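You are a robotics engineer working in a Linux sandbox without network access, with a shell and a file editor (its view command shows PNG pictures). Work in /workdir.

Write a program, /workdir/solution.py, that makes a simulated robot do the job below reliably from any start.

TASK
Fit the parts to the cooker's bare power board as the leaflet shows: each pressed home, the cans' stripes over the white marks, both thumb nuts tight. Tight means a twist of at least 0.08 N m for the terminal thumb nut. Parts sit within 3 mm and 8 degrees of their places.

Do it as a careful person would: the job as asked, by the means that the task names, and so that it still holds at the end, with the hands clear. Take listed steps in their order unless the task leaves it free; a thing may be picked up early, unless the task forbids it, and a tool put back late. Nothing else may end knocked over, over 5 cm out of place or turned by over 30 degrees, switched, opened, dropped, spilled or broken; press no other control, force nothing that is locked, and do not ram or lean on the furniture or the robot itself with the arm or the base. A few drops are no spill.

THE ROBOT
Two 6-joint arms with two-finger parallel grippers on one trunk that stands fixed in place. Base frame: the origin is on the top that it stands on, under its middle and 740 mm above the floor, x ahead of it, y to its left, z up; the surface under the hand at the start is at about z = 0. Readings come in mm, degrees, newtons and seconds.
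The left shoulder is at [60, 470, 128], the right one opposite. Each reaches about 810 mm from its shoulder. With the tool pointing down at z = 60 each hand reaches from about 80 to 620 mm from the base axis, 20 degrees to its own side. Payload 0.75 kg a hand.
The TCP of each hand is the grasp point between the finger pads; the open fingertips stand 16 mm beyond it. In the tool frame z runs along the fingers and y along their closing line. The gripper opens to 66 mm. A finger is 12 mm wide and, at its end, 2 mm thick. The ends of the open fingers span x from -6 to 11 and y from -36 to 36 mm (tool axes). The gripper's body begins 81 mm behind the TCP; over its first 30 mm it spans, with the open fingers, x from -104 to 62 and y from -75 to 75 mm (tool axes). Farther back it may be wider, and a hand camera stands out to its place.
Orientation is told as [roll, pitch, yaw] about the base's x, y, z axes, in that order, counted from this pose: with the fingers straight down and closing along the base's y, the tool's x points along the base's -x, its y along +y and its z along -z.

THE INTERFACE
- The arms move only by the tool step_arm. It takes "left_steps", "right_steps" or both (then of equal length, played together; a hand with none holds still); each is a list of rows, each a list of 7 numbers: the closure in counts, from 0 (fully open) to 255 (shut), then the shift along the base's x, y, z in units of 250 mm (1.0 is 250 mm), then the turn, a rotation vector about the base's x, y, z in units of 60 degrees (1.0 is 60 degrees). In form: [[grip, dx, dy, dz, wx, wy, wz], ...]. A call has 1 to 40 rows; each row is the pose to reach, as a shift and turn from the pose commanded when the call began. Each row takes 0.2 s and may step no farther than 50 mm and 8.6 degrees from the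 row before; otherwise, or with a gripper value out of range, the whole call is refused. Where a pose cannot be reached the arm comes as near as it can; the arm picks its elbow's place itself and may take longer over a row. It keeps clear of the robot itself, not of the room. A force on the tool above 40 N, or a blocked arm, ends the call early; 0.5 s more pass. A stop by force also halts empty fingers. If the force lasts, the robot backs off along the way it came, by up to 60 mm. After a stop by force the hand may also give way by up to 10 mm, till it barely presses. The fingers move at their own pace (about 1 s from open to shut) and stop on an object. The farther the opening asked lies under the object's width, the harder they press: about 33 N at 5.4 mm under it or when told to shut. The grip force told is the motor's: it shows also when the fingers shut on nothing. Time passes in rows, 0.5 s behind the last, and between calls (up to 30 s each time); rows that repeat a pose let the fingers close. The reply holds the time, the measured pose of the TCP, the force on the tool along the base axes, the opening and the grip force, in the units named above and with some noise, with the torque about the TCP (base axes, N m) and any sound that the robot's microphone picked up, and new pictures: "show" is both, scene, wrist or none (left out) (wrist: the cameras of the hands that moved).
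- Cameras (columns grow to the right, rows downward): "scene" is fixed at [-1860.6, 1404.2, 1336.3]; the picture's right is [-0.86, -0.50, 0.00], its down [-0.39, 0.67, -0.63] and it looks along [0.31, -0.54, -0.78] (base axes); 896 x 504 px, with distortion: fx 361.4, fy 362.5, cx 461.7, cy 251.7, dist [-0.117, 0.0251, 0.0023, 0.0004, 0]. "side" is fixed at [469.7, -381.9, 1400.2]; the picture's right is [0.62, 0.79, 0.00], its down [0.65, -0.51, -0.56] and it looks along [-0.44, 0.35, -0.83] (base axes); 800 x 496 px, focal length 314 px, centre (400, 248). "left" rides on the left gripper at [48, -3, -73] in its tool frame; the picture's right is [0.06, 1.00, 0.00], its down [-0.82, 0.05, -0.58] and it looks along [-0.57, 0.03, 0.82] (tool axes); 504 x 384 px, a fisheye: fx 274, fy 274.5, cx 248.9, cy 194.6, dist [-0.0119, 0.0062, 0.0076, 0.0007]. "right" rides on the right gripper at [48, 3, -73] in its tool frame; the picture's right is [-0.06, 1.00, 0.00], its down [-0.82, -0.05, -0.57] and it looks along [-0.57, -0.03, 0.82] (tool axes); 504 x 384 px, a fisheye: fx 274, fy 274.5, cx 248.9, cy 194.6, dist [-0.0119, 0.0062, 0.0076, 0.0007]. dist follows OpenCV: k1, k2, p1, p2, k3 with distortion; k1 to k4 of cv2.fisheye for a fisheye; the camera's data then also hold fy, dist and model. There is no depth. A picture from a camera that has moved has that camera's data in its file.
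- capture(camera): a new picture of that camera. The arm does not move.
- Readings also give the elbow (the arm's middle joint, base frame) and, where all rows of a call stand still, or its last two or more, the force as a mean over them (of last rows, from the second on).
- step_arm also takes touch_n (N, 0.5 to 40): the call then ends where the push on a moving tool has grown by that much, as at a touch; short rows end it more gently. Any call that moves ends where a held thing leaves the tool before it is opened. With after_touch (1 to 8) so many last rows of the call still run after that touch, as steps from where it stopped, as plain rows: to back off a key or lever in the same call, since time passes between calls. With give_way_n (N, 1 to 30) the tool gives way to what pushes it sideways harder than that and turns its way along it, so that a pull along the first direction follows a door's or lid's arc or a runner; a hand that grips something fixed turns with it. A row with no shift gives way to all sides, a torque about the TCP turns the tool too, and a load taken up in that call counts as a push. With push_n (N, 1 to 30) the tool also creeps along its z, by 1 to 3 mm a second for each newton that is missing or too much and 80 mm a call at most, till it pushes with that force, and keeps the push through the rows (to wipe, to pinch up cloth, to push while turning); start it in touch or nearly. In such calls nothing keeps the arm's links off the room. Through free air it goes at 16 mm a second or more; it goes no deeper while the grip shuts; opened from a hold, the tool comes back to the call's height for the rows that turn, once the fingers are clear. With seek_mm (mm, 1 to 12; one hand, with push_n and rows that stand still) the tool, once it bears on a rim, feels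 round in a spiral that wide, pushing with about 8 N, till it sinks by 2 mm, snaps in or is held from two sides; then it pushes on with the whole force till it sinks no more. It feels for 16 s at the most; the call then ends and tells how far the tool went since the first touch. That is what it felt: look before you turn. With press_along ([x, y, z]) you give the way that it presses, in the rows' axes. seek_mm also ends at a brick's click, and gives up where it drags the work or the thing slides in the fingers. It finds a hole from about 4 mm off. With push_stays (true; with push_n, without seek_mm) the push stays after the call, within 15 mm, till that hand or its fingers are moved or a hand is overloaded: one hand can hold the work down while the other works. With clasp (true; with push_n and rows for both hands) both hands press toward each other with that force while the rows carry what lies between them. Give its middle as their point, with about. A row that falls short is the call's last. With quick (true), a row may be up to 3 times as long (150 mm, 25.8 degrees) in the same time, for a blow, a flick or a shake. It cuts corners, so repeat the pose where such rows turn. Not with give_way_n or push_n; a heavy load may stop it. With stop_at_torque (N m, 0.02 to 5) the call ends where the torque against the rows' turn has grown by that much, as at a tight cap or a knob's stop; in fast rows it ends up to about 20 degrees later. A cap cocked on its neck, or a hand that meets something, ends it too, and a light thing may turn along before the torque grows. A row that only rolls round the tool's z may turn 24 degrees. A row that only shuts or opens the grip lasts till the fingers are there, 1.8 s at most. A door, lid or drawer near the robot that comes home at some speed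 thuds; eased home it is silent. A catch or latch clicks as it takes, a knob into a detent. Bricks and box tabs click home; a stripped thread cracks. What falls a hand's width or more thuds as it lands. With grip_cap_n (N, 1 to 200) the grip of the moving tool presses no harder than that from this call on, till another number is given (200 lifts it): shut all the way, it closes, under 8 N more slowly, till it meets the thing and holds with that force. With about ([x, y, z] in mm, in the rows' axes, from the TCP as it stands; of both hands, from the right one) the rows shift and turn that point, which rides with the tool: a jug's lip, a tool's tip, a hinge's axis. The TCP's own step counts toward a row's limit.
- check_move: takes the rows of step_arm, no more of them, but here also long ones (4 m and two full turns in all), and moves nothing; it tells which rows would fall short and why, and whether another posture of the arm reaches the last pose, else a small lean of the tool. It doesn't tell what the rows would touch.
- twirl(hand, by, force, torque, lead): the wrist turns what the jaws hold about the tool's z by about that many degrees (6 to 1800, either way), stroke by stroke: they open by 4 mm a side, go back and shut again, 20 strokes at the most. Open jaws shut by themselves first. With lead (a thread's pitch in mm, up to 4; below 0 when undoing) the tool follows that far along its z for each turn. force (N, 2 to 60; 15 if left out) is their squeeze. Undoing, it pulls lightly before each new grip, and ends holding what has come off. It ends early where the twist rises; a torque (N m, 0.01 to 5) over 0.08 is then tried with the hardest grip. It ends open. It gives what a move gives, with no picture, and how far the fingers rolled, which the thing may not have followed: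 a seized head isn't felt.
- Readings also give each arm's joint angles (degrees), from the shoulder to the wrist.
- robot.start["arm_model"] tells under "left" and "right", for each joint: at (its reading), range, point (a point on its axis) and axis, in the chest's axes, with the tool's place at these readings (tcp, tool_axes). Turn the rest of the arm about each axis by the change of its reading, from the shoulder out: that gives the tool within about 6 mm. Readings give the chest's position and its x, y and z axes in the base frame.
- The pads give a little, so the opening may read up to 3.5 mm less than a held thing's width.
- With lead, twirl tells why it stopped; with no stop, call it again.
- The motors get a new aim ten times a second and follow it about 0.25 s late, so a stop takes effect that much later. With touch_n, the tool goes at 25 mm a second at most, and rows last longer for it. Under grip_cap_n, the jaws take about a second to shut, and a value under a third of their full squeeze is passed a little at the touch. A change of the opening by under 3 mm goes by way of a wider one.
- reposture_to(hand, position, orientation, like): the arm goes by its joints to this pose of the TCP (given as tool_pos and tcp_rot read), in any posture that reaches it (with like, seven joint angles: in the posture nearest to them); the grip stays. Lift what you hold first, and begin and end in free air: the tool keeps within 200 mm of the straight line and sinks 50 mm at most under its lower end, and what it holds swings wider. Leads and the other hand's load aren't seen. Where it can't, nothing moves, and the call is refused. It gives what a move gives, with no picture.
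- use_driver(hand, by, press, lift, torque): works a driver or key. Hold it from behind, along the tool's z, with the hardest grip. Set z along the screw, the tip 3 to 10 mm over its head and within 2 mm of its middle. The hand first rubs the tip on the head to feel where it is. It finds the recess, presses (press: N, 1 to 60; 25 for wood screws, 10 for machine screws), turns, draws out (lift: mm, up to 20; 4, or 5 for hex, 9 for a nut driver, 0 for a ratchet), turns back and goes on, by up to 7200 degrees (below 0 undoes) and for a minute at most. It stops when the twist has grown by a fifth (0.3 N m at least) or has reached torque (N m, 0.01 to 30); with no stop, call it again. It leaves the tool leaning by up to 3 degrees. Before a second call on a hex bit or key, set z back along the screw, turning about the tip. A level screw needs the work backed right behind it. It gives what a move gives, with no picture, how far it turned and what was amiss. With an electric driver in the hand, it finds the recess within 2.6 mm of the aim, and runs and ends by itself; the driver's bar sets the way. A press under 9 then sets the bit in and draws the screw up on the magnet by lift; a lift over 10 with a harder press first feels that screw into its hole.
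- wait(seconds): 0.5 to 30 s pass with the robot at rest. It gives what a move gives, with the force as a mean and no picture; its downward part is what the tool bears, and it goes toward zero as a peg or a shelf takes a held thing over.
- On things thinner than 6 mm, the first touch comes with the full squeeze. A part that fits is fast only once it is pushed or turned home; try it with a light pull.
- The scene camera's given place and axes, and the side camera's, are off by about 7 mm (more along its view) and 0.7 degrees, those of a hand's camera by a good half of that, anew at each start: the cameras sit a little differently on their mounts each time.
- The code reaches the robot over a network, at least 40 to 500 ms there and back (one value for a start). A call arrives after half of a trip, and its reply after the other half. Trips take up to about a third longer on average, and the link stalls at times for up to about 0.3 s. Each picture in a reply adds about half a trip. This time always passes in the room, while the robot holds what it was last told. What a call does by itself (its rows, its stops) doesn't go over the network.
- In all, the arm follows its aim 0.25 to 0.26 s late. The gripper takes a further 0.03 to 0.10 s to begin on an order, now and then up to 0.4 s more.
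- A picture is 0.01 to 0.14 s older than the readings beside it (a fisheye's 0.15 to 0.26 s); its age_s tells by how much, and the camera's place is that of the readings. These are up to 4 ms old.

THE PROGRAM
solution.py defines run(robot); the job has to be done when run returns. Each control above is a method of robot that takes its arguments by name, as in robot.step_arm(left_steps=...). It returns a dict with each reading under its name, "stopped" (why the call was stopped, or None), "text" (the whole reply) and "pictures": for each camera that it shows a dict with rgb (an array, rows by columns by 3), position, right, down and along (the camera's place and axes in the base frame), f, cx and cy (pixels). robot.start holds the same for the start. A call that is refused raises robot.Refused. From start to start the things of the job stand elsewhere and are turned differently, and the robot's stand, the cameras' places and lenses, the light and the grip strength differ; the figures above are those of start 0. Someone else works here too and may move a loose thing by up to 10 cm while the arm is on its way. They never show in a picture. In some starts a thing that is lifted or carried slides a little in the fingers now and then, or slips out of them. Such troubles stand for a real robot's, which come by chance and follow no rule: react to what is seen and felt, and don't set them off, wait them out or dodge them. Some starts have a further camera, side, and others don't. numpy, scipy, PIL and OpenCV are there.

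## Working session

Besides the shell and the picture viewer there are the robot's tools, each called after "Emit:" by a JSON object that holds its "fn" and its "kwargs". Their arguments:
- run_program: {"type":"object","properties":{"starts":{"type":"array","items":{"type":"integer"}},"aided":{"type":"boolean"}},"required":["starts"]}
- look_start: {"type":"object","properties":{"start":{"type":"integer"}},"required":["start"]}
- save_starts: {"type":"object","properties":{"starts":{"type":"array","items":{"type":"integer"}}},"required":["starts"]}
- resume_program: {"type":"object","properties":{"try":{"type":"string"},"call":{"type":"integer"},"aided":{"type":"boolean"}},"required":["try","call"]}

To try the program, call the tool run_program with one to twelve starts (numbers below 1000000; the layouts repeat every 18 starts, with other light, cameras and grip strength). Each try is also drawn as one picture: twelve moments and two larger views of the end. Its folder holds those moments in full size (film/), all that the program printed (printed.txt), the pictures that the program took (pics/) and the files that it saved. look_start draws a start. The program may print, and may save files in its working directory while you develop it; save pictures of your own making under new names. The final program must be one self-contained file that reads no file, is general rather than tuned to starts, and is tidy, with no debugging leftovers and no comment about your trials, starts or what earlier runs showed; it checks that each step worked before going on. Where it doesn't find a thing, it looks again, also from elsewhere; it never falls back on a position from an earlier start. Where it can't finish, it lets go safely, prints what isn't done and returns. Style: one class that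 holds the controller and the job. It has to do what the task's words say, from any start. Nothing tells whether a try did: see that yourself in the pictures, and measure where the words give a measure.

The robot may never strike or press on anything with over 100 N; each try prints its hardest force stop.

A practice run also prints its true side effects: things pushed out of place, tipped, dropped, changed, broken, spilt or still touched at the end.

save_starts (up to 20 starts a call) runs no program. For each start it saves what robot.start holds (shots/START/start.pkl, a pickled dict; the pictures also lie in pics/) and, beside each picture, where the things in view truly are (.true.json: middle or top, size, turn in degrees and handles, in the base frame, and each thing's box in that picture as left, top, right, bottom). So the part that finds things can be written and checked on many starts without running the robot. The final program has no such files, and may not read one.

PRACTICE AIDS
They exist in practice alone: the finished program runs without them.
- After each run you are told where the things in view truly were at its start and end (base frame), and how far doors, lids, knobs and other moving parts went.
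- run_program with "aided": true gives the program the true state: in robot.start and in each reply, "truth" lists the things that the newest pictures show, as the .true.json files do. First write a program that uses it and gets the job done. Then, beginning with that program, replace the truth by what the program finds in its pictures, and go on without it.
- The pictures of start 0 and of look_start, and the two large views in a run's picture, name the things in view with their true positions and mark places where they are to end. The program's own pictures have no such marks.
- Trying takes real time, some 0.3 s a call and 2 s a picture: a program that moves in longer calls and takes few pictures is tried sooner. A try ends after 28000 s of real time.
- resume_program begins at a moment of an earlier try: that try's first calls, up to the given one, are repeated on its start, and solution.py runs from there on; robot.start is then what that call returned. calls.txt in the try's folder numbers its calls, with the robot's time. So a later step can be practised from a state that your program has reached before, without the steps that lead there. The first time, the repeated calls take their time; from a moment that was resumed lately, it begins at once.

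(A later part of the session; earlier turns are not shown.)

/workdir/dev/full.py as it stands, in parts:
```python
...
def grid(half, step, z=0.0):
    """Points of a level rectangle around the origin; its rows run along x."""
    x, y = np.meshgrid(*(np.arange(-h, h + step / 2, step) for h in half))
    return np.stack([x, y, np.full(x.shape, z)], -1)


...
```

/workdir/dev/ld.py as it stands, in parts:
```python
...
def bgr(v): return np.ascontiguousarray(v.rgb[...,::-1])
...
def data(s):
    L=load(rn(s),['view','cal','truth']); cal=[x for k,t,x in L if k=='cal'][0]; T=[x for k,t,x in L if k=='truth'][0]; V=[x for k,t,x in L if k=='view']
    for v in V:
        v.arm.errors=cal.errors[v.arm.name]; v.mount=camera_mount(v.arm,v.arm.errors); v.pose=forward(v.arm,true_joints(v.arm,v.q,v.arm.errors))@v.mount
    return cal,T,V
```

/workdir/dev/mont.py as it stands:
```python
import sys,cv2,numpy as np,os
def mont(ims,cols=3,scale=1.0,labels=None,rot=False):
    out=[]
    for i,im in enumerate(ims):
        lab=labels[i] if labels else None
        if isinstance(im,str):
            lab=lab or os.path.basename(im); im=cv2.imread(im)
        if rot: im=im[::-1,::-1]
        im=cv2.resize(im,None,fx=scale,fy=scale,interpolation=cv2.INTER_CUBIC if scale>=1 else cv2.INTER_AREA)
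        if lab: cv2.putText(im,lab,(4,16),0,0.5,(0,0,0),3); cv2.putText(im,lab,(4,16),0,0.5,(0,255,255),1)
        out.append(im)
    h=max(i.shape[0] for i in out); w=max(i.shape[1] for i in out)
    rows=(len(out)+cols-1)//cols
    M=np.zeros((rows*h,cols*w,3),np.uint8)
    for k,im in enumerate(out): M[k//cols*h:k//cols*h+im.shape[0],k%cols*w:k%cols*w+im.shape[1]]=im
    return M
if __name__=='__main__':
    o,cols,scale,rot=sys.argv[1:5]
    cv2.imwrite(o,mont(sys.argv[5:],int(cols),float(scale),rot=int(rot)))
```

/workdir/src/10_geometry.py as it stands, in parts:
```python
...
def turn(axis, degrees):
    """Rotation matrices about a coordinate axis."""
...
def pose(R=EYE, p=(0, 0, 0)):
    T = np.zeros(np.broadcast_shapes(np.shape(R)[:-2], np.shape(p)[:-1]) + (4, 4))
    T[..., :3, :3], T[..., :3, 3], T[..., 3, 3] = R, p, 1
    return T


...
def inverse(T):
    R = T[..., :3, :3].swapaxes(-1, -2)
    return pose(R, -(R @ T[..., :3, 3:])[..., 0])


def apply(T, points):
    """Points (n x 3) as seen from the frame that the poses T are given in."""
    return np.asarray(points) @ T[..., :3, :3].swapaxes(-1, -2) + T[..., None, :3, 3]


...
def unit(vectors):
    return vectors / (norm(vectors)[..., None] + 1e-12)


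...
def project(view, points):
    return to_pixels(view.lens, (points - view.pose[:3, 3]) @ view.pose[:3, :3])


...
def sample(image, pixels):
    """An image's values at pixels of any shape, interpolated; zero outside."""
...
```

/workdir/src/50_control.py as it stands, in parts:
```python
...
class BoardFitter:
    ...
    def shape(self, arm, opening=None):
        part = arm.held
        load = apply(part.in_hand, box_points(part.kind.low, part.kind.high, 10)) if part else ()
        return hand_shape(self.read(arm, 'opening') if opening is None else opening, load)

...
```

View /tmp/b.png

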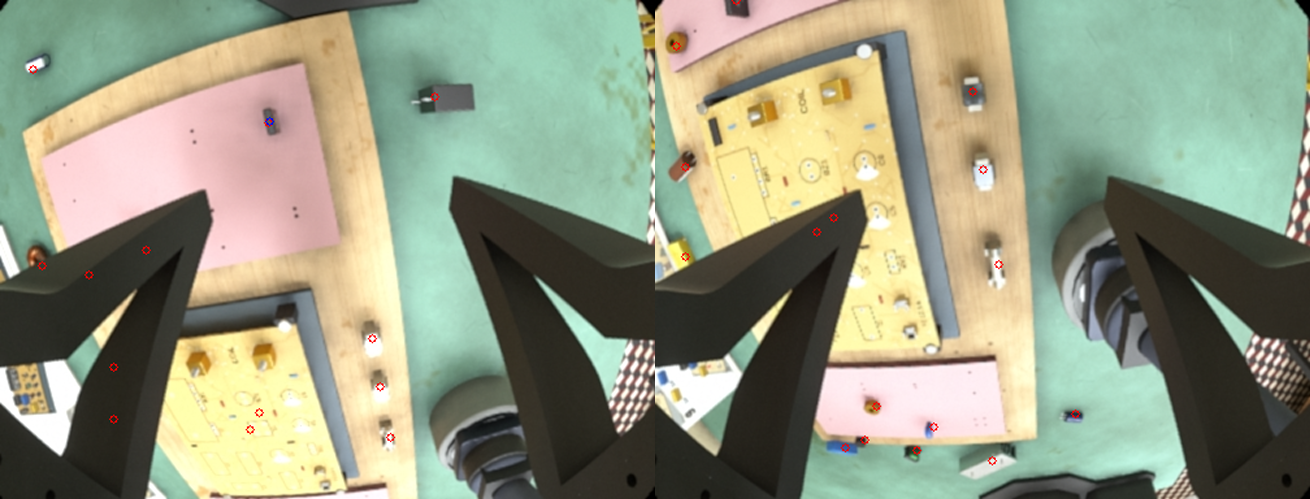

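```bash
cd /workdir; cat > /tmp/a.py <<'E'
import sys; sys.path.insert(0,'/workdir/dev')
from ld import *
ims=[]
for s in range(20,38):
    cal,T,V=data(s); B=cal.board
    reg=dict(mat=np.vstack([grid((20,100),10,0).reshape(-1,3)+(x,0,0) for x in(-330,330)]+[grid((280,8),8,0).reshape(-1,3)+(0,y,0) for y in(-165,160)]),wood=np.vstack([grid((8,100),8,12).reshape(-1,3)+(x,0,0) for x in(-285,285)]+[grid((130,10),10,12).reshape(-1,3)+(0,115,0)]),
      foam=np.vstack([grid((50,100),10,21).reshape(-1,3)+(x,0,0) for x in(-207,207)]),pcb=grid((90,60),10,42).reshape(-1,3))
    for h in('left','right'):
        o=[]
        for n,P in reg.items():
            m=[]
            for v in V:
                if v.arm.name==h and v.tag!='hand':
                    uv=project(v,apply(B,P)); f=sample(v.free,uv)>0
                    if f.sum()>20: m.append(np.median(sample(v.rgb,uv)[f],0))
            m=np.array(m); o.append('%s %s sd%.0f'%(n,np.median(m,0).astype(int),m[:,1].std()))
        if h=='left' or s<24: print(s,h[0],*o)
    if s in(22,30,31,27):
        P=apply(B,grid((480,300),1.25,8))[::-1]; acc=np.zeros(P.shape); W=np.zeros(P.shape[:2])+1e-12
        for v in V:
            if v.tag=='survey':
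                uv=project(v,P); d=v.pose[:3,3]-P; w=sample(v.free,uv)*(unit(d)[...,2])**8
                acc+=sample(v.rgb,uv)*w[...,None]; W+=w
        ims.append((acc/W[...,None])[...,::-1].astype(np.uint8))
cv2.imwrite('/tmp/b.png',mont(ims,2))
E
python3 /tmp/a.py
```

```text
20 l mat [119 148 120] sd18 wood [217 178 124] sd19 foam [226 175 169] sd18 pcb [224 190 112] sd19
20 r mat [116 150 123] sd19 wood [214 178 133] sd15 foam [221 174 171] sd14 pcb [231 205 135] sd15
21 l mat [ 87 113  92] sd12 wood [163 133  97] sd19 foam [173 135 132] sd13 pcb [181 150  89] sd20
21 r mat [105 143 121] sd15 wood [200 170 129] sd18 foam [208 169 167] sd18 pcb [215 193 120] sd23
22 l mat [147 187 148] sd25 wood [254 230 168] sd23 foam [254 230 211] sd23 pcb [254 242 149] sd18
22 r mat [154 187 149] sd22 wood [255 228 166] sd22 foam [255 226 209] sd21 pcb [255 254 174] sd14
23 l mat [138 171 139] sd22 wood [243 196 143] sd24 foam [254 199 192] sd19 pcb [252 211 124] sd18
23 r mat [131 165 134] sd21 wood [229 190 137] sd19 foam [236 185 175] sd16 pcb [248 217 135] sd22
24 l mat [139 184 168] sd21 wood [237 219 172] sd21 foam [239 214 221] sd17 pcb [239 227 155] sd19
25 l mat [164 200 159] sd24 wood [252 236 181] sd21 foam [251 231 215] sd23 pcb [248 248 173] sd19
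26 l mat [106 135 105] sd16 wood [200 164 117] sd17 foam [211 166 156] sd14 pcb [215 181 100] sd20
27 l mat [120 152 119] sd17 wood [215 170 120] sd15 foam [223 170 161] sd14 pcb [223 183 100] sd20
28 l mat [123 153 124] sd16 wood [220 182 133] sd19 foam [223 176 166] sd13 pcb [224 194 117] sd25
29 l mat [129 170 146] sd19 wood [228 203 154] sd20 foam [238 204 207] sd17 pcb [237 217 143] sd24
30 l mat [134 167 141] sd18 wood [230 191 145] sd15 foam [234 188 185] sd13 pcb [228 196 124] sd27
31 l mat [140 181 153] sd15 wood [244 211 157] sd19 foam [250 206 206] sd16 pcb [253 237 152] sd15
32 l mat [150 181 146] sd20 wood [250 213 159] sd24 foam [254 217 208] sd20 pcb [254 236 151] sd18
33 l mat [112 147 120] sd20 wood [214 176 126] sd17 foam [220 171 166] sd12 pcb [222 188 108] sd20
34 l mat [120 152 128] sd24 wood [223 181 132] sd20 foam [233 185 180] sd22 pcb [238 204 124] sd21
35 l mat [104 137 111] sd13 wood [197 159 116] sd17 foam [205 159 152] sd14 pcb [211 177 100] sd17
36 l mat [131 165 137] sd19 wood [226 192 142] sd19 foam [232 187 180] sd16 pcb [230 202 126] sd19
37 l mat [107 138 114] sd12 wood [199 163 116] sd15 foam [208 161 156] sd21 pcb [217 180 108] sd19
```

View /tmp/b.png

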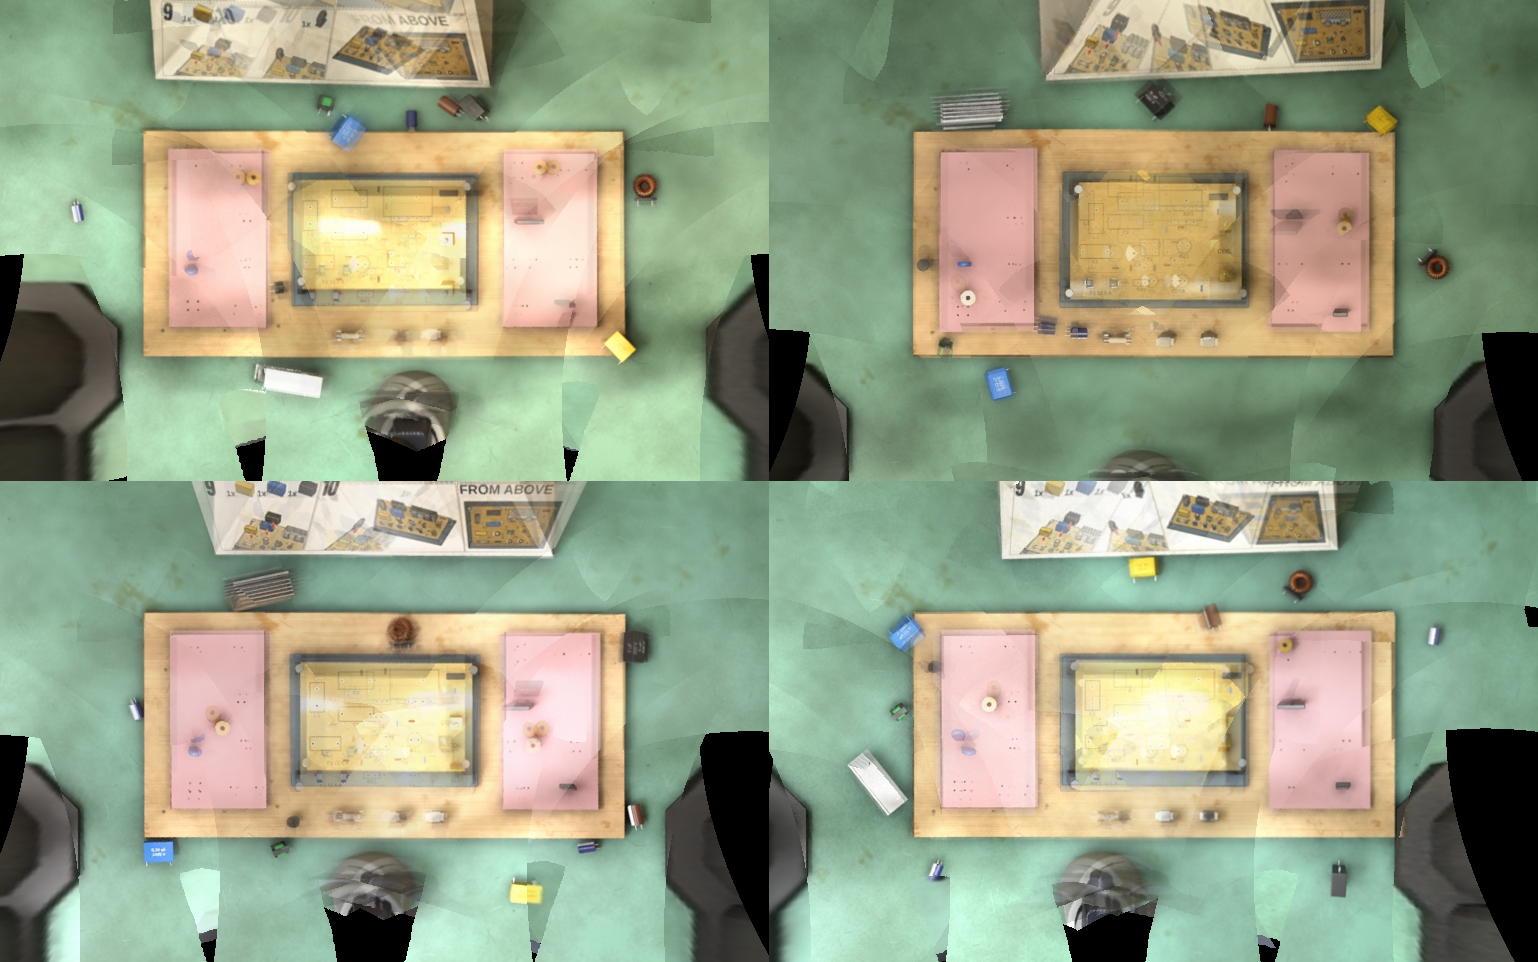

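```bash
cd /workdir; cat >> dev/ld.py <<'E'
def crop(v,c,half,res=.5):
    z=unit(c-v.pose[:3,3]); x=unit(np.cross(v.pose[:3,1],z)); y=np.cross(z,x)
    return sample(bgr(v),project(v,apply(pose(np.c_[x,y,z],c),grid((half,half),res))))
def groups(V):
    G={}
    for v in V:
        if v.tag.startswith('part'): G.setdefault(v.tag,[]).append(v)
    return [(t.split(':')[1],np.array(eval(t.split(':')[2]),float),vs) for t,vs in G.items()]
E
cat > /tmp/a.py <<'E'
import sys; sys.path.insert(0,'/workdir/dev')
from ld import *
ims=[];lab=[]
for s in range(20,38):
    cal,T,V=data(s)
    for n,c,vs in groups(V):
        if 'sink' in n: ims+=[crop(v,c,48) for v in vs]; lab+=[str(s),'',''][:len(vs)]
cv2.imwrite('/tmp/b.png',mont(ims,9,1,lab))
E
python3 /tmp/a.py
```

```text
(no output)
```

View /tmp/b.png

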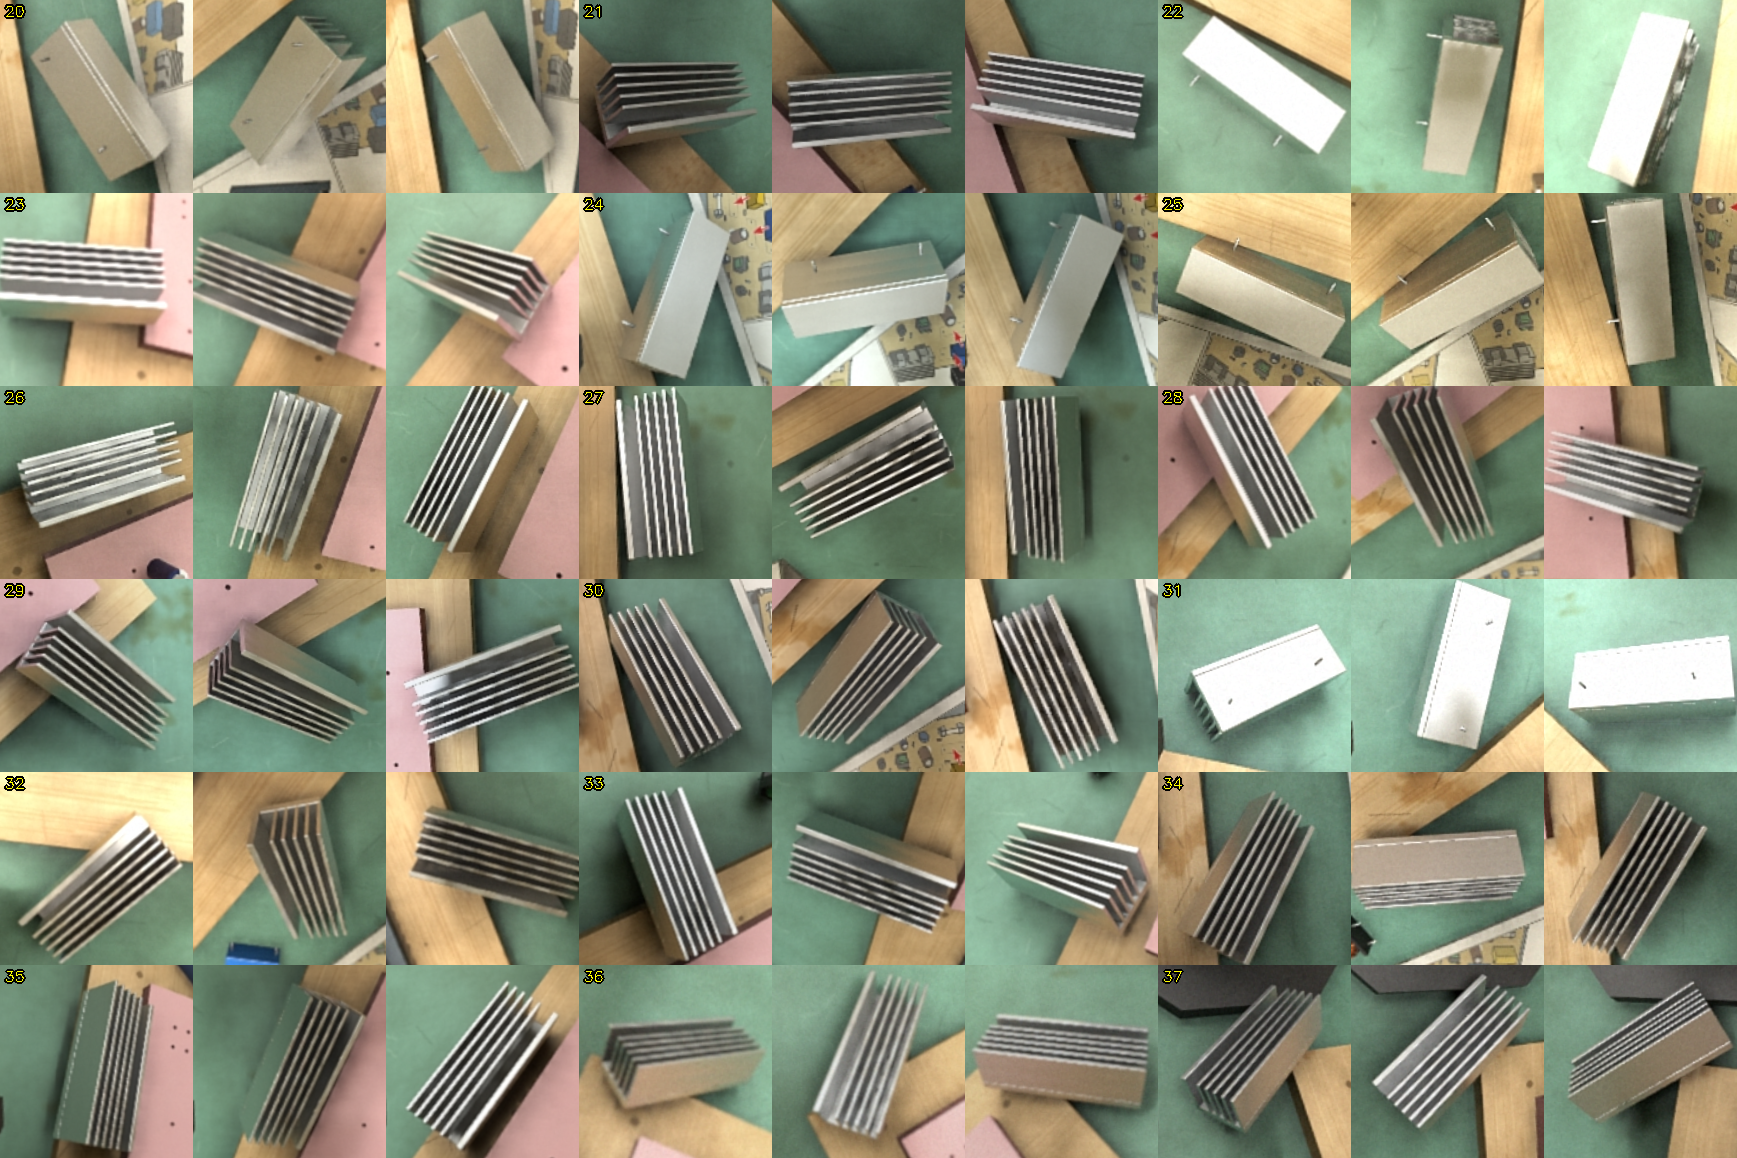

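```bash
cd /workdir; cat > /tmp/a.py <<'E'
import sys; sys.path.insert(0,'/workdir/dev')
from ld import *
C={}; ims={}
for s in range(20,38):
    cal,T,V=data(s); B=cal.board; gain={}
    P=np.vstack([grid((20,100),10,0).reshape(-1,3)+(x,0,0) for x in(-330,330)]+[grid((280,8),8,0).reshape(-1,3)+(0,y,0) for y in(-165,160)])
    for h in('left','right'):
        gain[h]=np.median(np.vstack([sample(v.rgb,project(v,apply(B,P)))[sample(v.free,project(v,apply(B,P)))>0] for v in V if v.arm.name==h and v.tag=='survey']),0)/(120,150,123)
    c0=np.array([t for t in T if 'transistor' in t['name']][0]['centre']); M=B@inverse(pose(turn(Z,-90),(c0[0]+85,c0[1]+235,0)))
    if s%4==0: print(s,gain)
    for n,c,vs in groups(V):
        if n[-1] not in '01' and n not in('fuse','fclip'): c=apply(M,[c])[0]
        for v in vs:
            x=crop(v,c,3,1)[...,::-1].reshape(-1,3); C.setdefault(n,[]).append((x/gain[v.arm.name])[x.max(1)<250])
            ims.setdefault(n,[]).append(crop(v,c,22,.35))
for n,x in C.items():
    x=np.float32(np.vstack(x)); _,l,c=cv2.kmeans(x,5,None,(3,20,.5),2,cv2.KMEANS_PP_CENTERS); o=np.argsort(c.sum(1))
    if n[-1]!='1': print(n[:16],*['%s%d%%'%(c[i].astype(int),100*(l==i).mean()) for i in o])
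o=[]
for n in('small transformer','ring choke','blue can capacitor'): o+=ims[n][::2][:26]
for n in('clip0','fuse','terminal thumb nut'): o+=ims[n][:13]
cv2.imwrite('/tmp/b.png',mont(o,13))
E
python3 /tmp/a.py
```

```text
20 {'left': array([0.96, 0.99, 0.98]), 'right': array([0.95, 0.97, 0.99])}
24 {'left': array([1.1 , 1.21, 1.32]), 'right': array([1.31, 1.29, 1.32])}
28 {'left': array([1.  , 1.02, 1.01]), 'right': array([1.07, 1.07, 1.07])}
32 {'left': array([1.25, 1.22, 1.23]), 'right': array([1.32, 1.24, 1.25])}
36 {'left': array([1.03, 1.05, 1.07]), 'right': array([1.3 , 1.27, 1.27])}
black box capaci [41 37 32]35% [55 51 45]37% [82 77 70]15% [127 122 112]8% [158 153 143]4%
brown can capaci [73 46 29]41% [102  66  47]30% [126  99  84]13% [161 142 127]9% [205 193 180]4%
blue can capacit [38 39 56]32% [55 58 85]30% [ 91  91 111]17% [150 146 151]10% [218 208 201]8%
terminal thumb n [51 27  3]27% [97 67 16]23% [140 105  32]25% [186 145  52]15% [243 199  89]7%
yellow box capac [139 112  20]21% [104 134 107]6% [183 148  33]28% [223 182  42]30% [236 206 100]11%
ring choke [33 17  8]27% [69 31 12]38% [55 50 38]11% [98 56 32]18% [148 103  73]4%
finned heat sink [44 40 35]19% [85 80 73]19% [130 120 106]24% [173 160 142]29% [234 220 217]7%
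blue box capacit [ 52  95 153]28% [ 80 122 179]29% [105 158 234]13% [143 165 196]20% [199 216 260]8%
small transforme [43 61 39]26% [81 79 72]29% [ 70 127  71]20% [122 117 111]11% [105 173 106]12%
round buzzer [33 32 26]26% [55 52 46]34% [80 77 71]23% [114 111 103]12% [161 156 145]2%
power transistor [44 30 27]19% [59 42 39]40% [74 56 51]20% [94 71 66]16% [123  94  88]3%
bridge rectifier [33 24 20]6% [56 42 39]28% [70 56 52]30% [92 70 65]21% [113  88  82]12%
post0 [118  88  32]34% [135 115  73]24% [159 142 105]24% [246 198  80]10% [192 185 167]5%
clip0 [70 65 53]35% [121 112 103]17% [154 153 146]12% [176 177 175]22% [213 212 215]11%
fuse [110  90  66]18% [157 138 112]19% [196 177 150]43% [230 215 193]15% [314 282 262]2%
fclip [134 103  61]9% [165 131  75]36% [188 153  91]26% [213 181 114]12% [247 198 120]15%
disc varistor [54 53 78]32% [ 76  76 114]26% [ 73  98 156]17% [132 103 120]12% [100 135 202]10%
```

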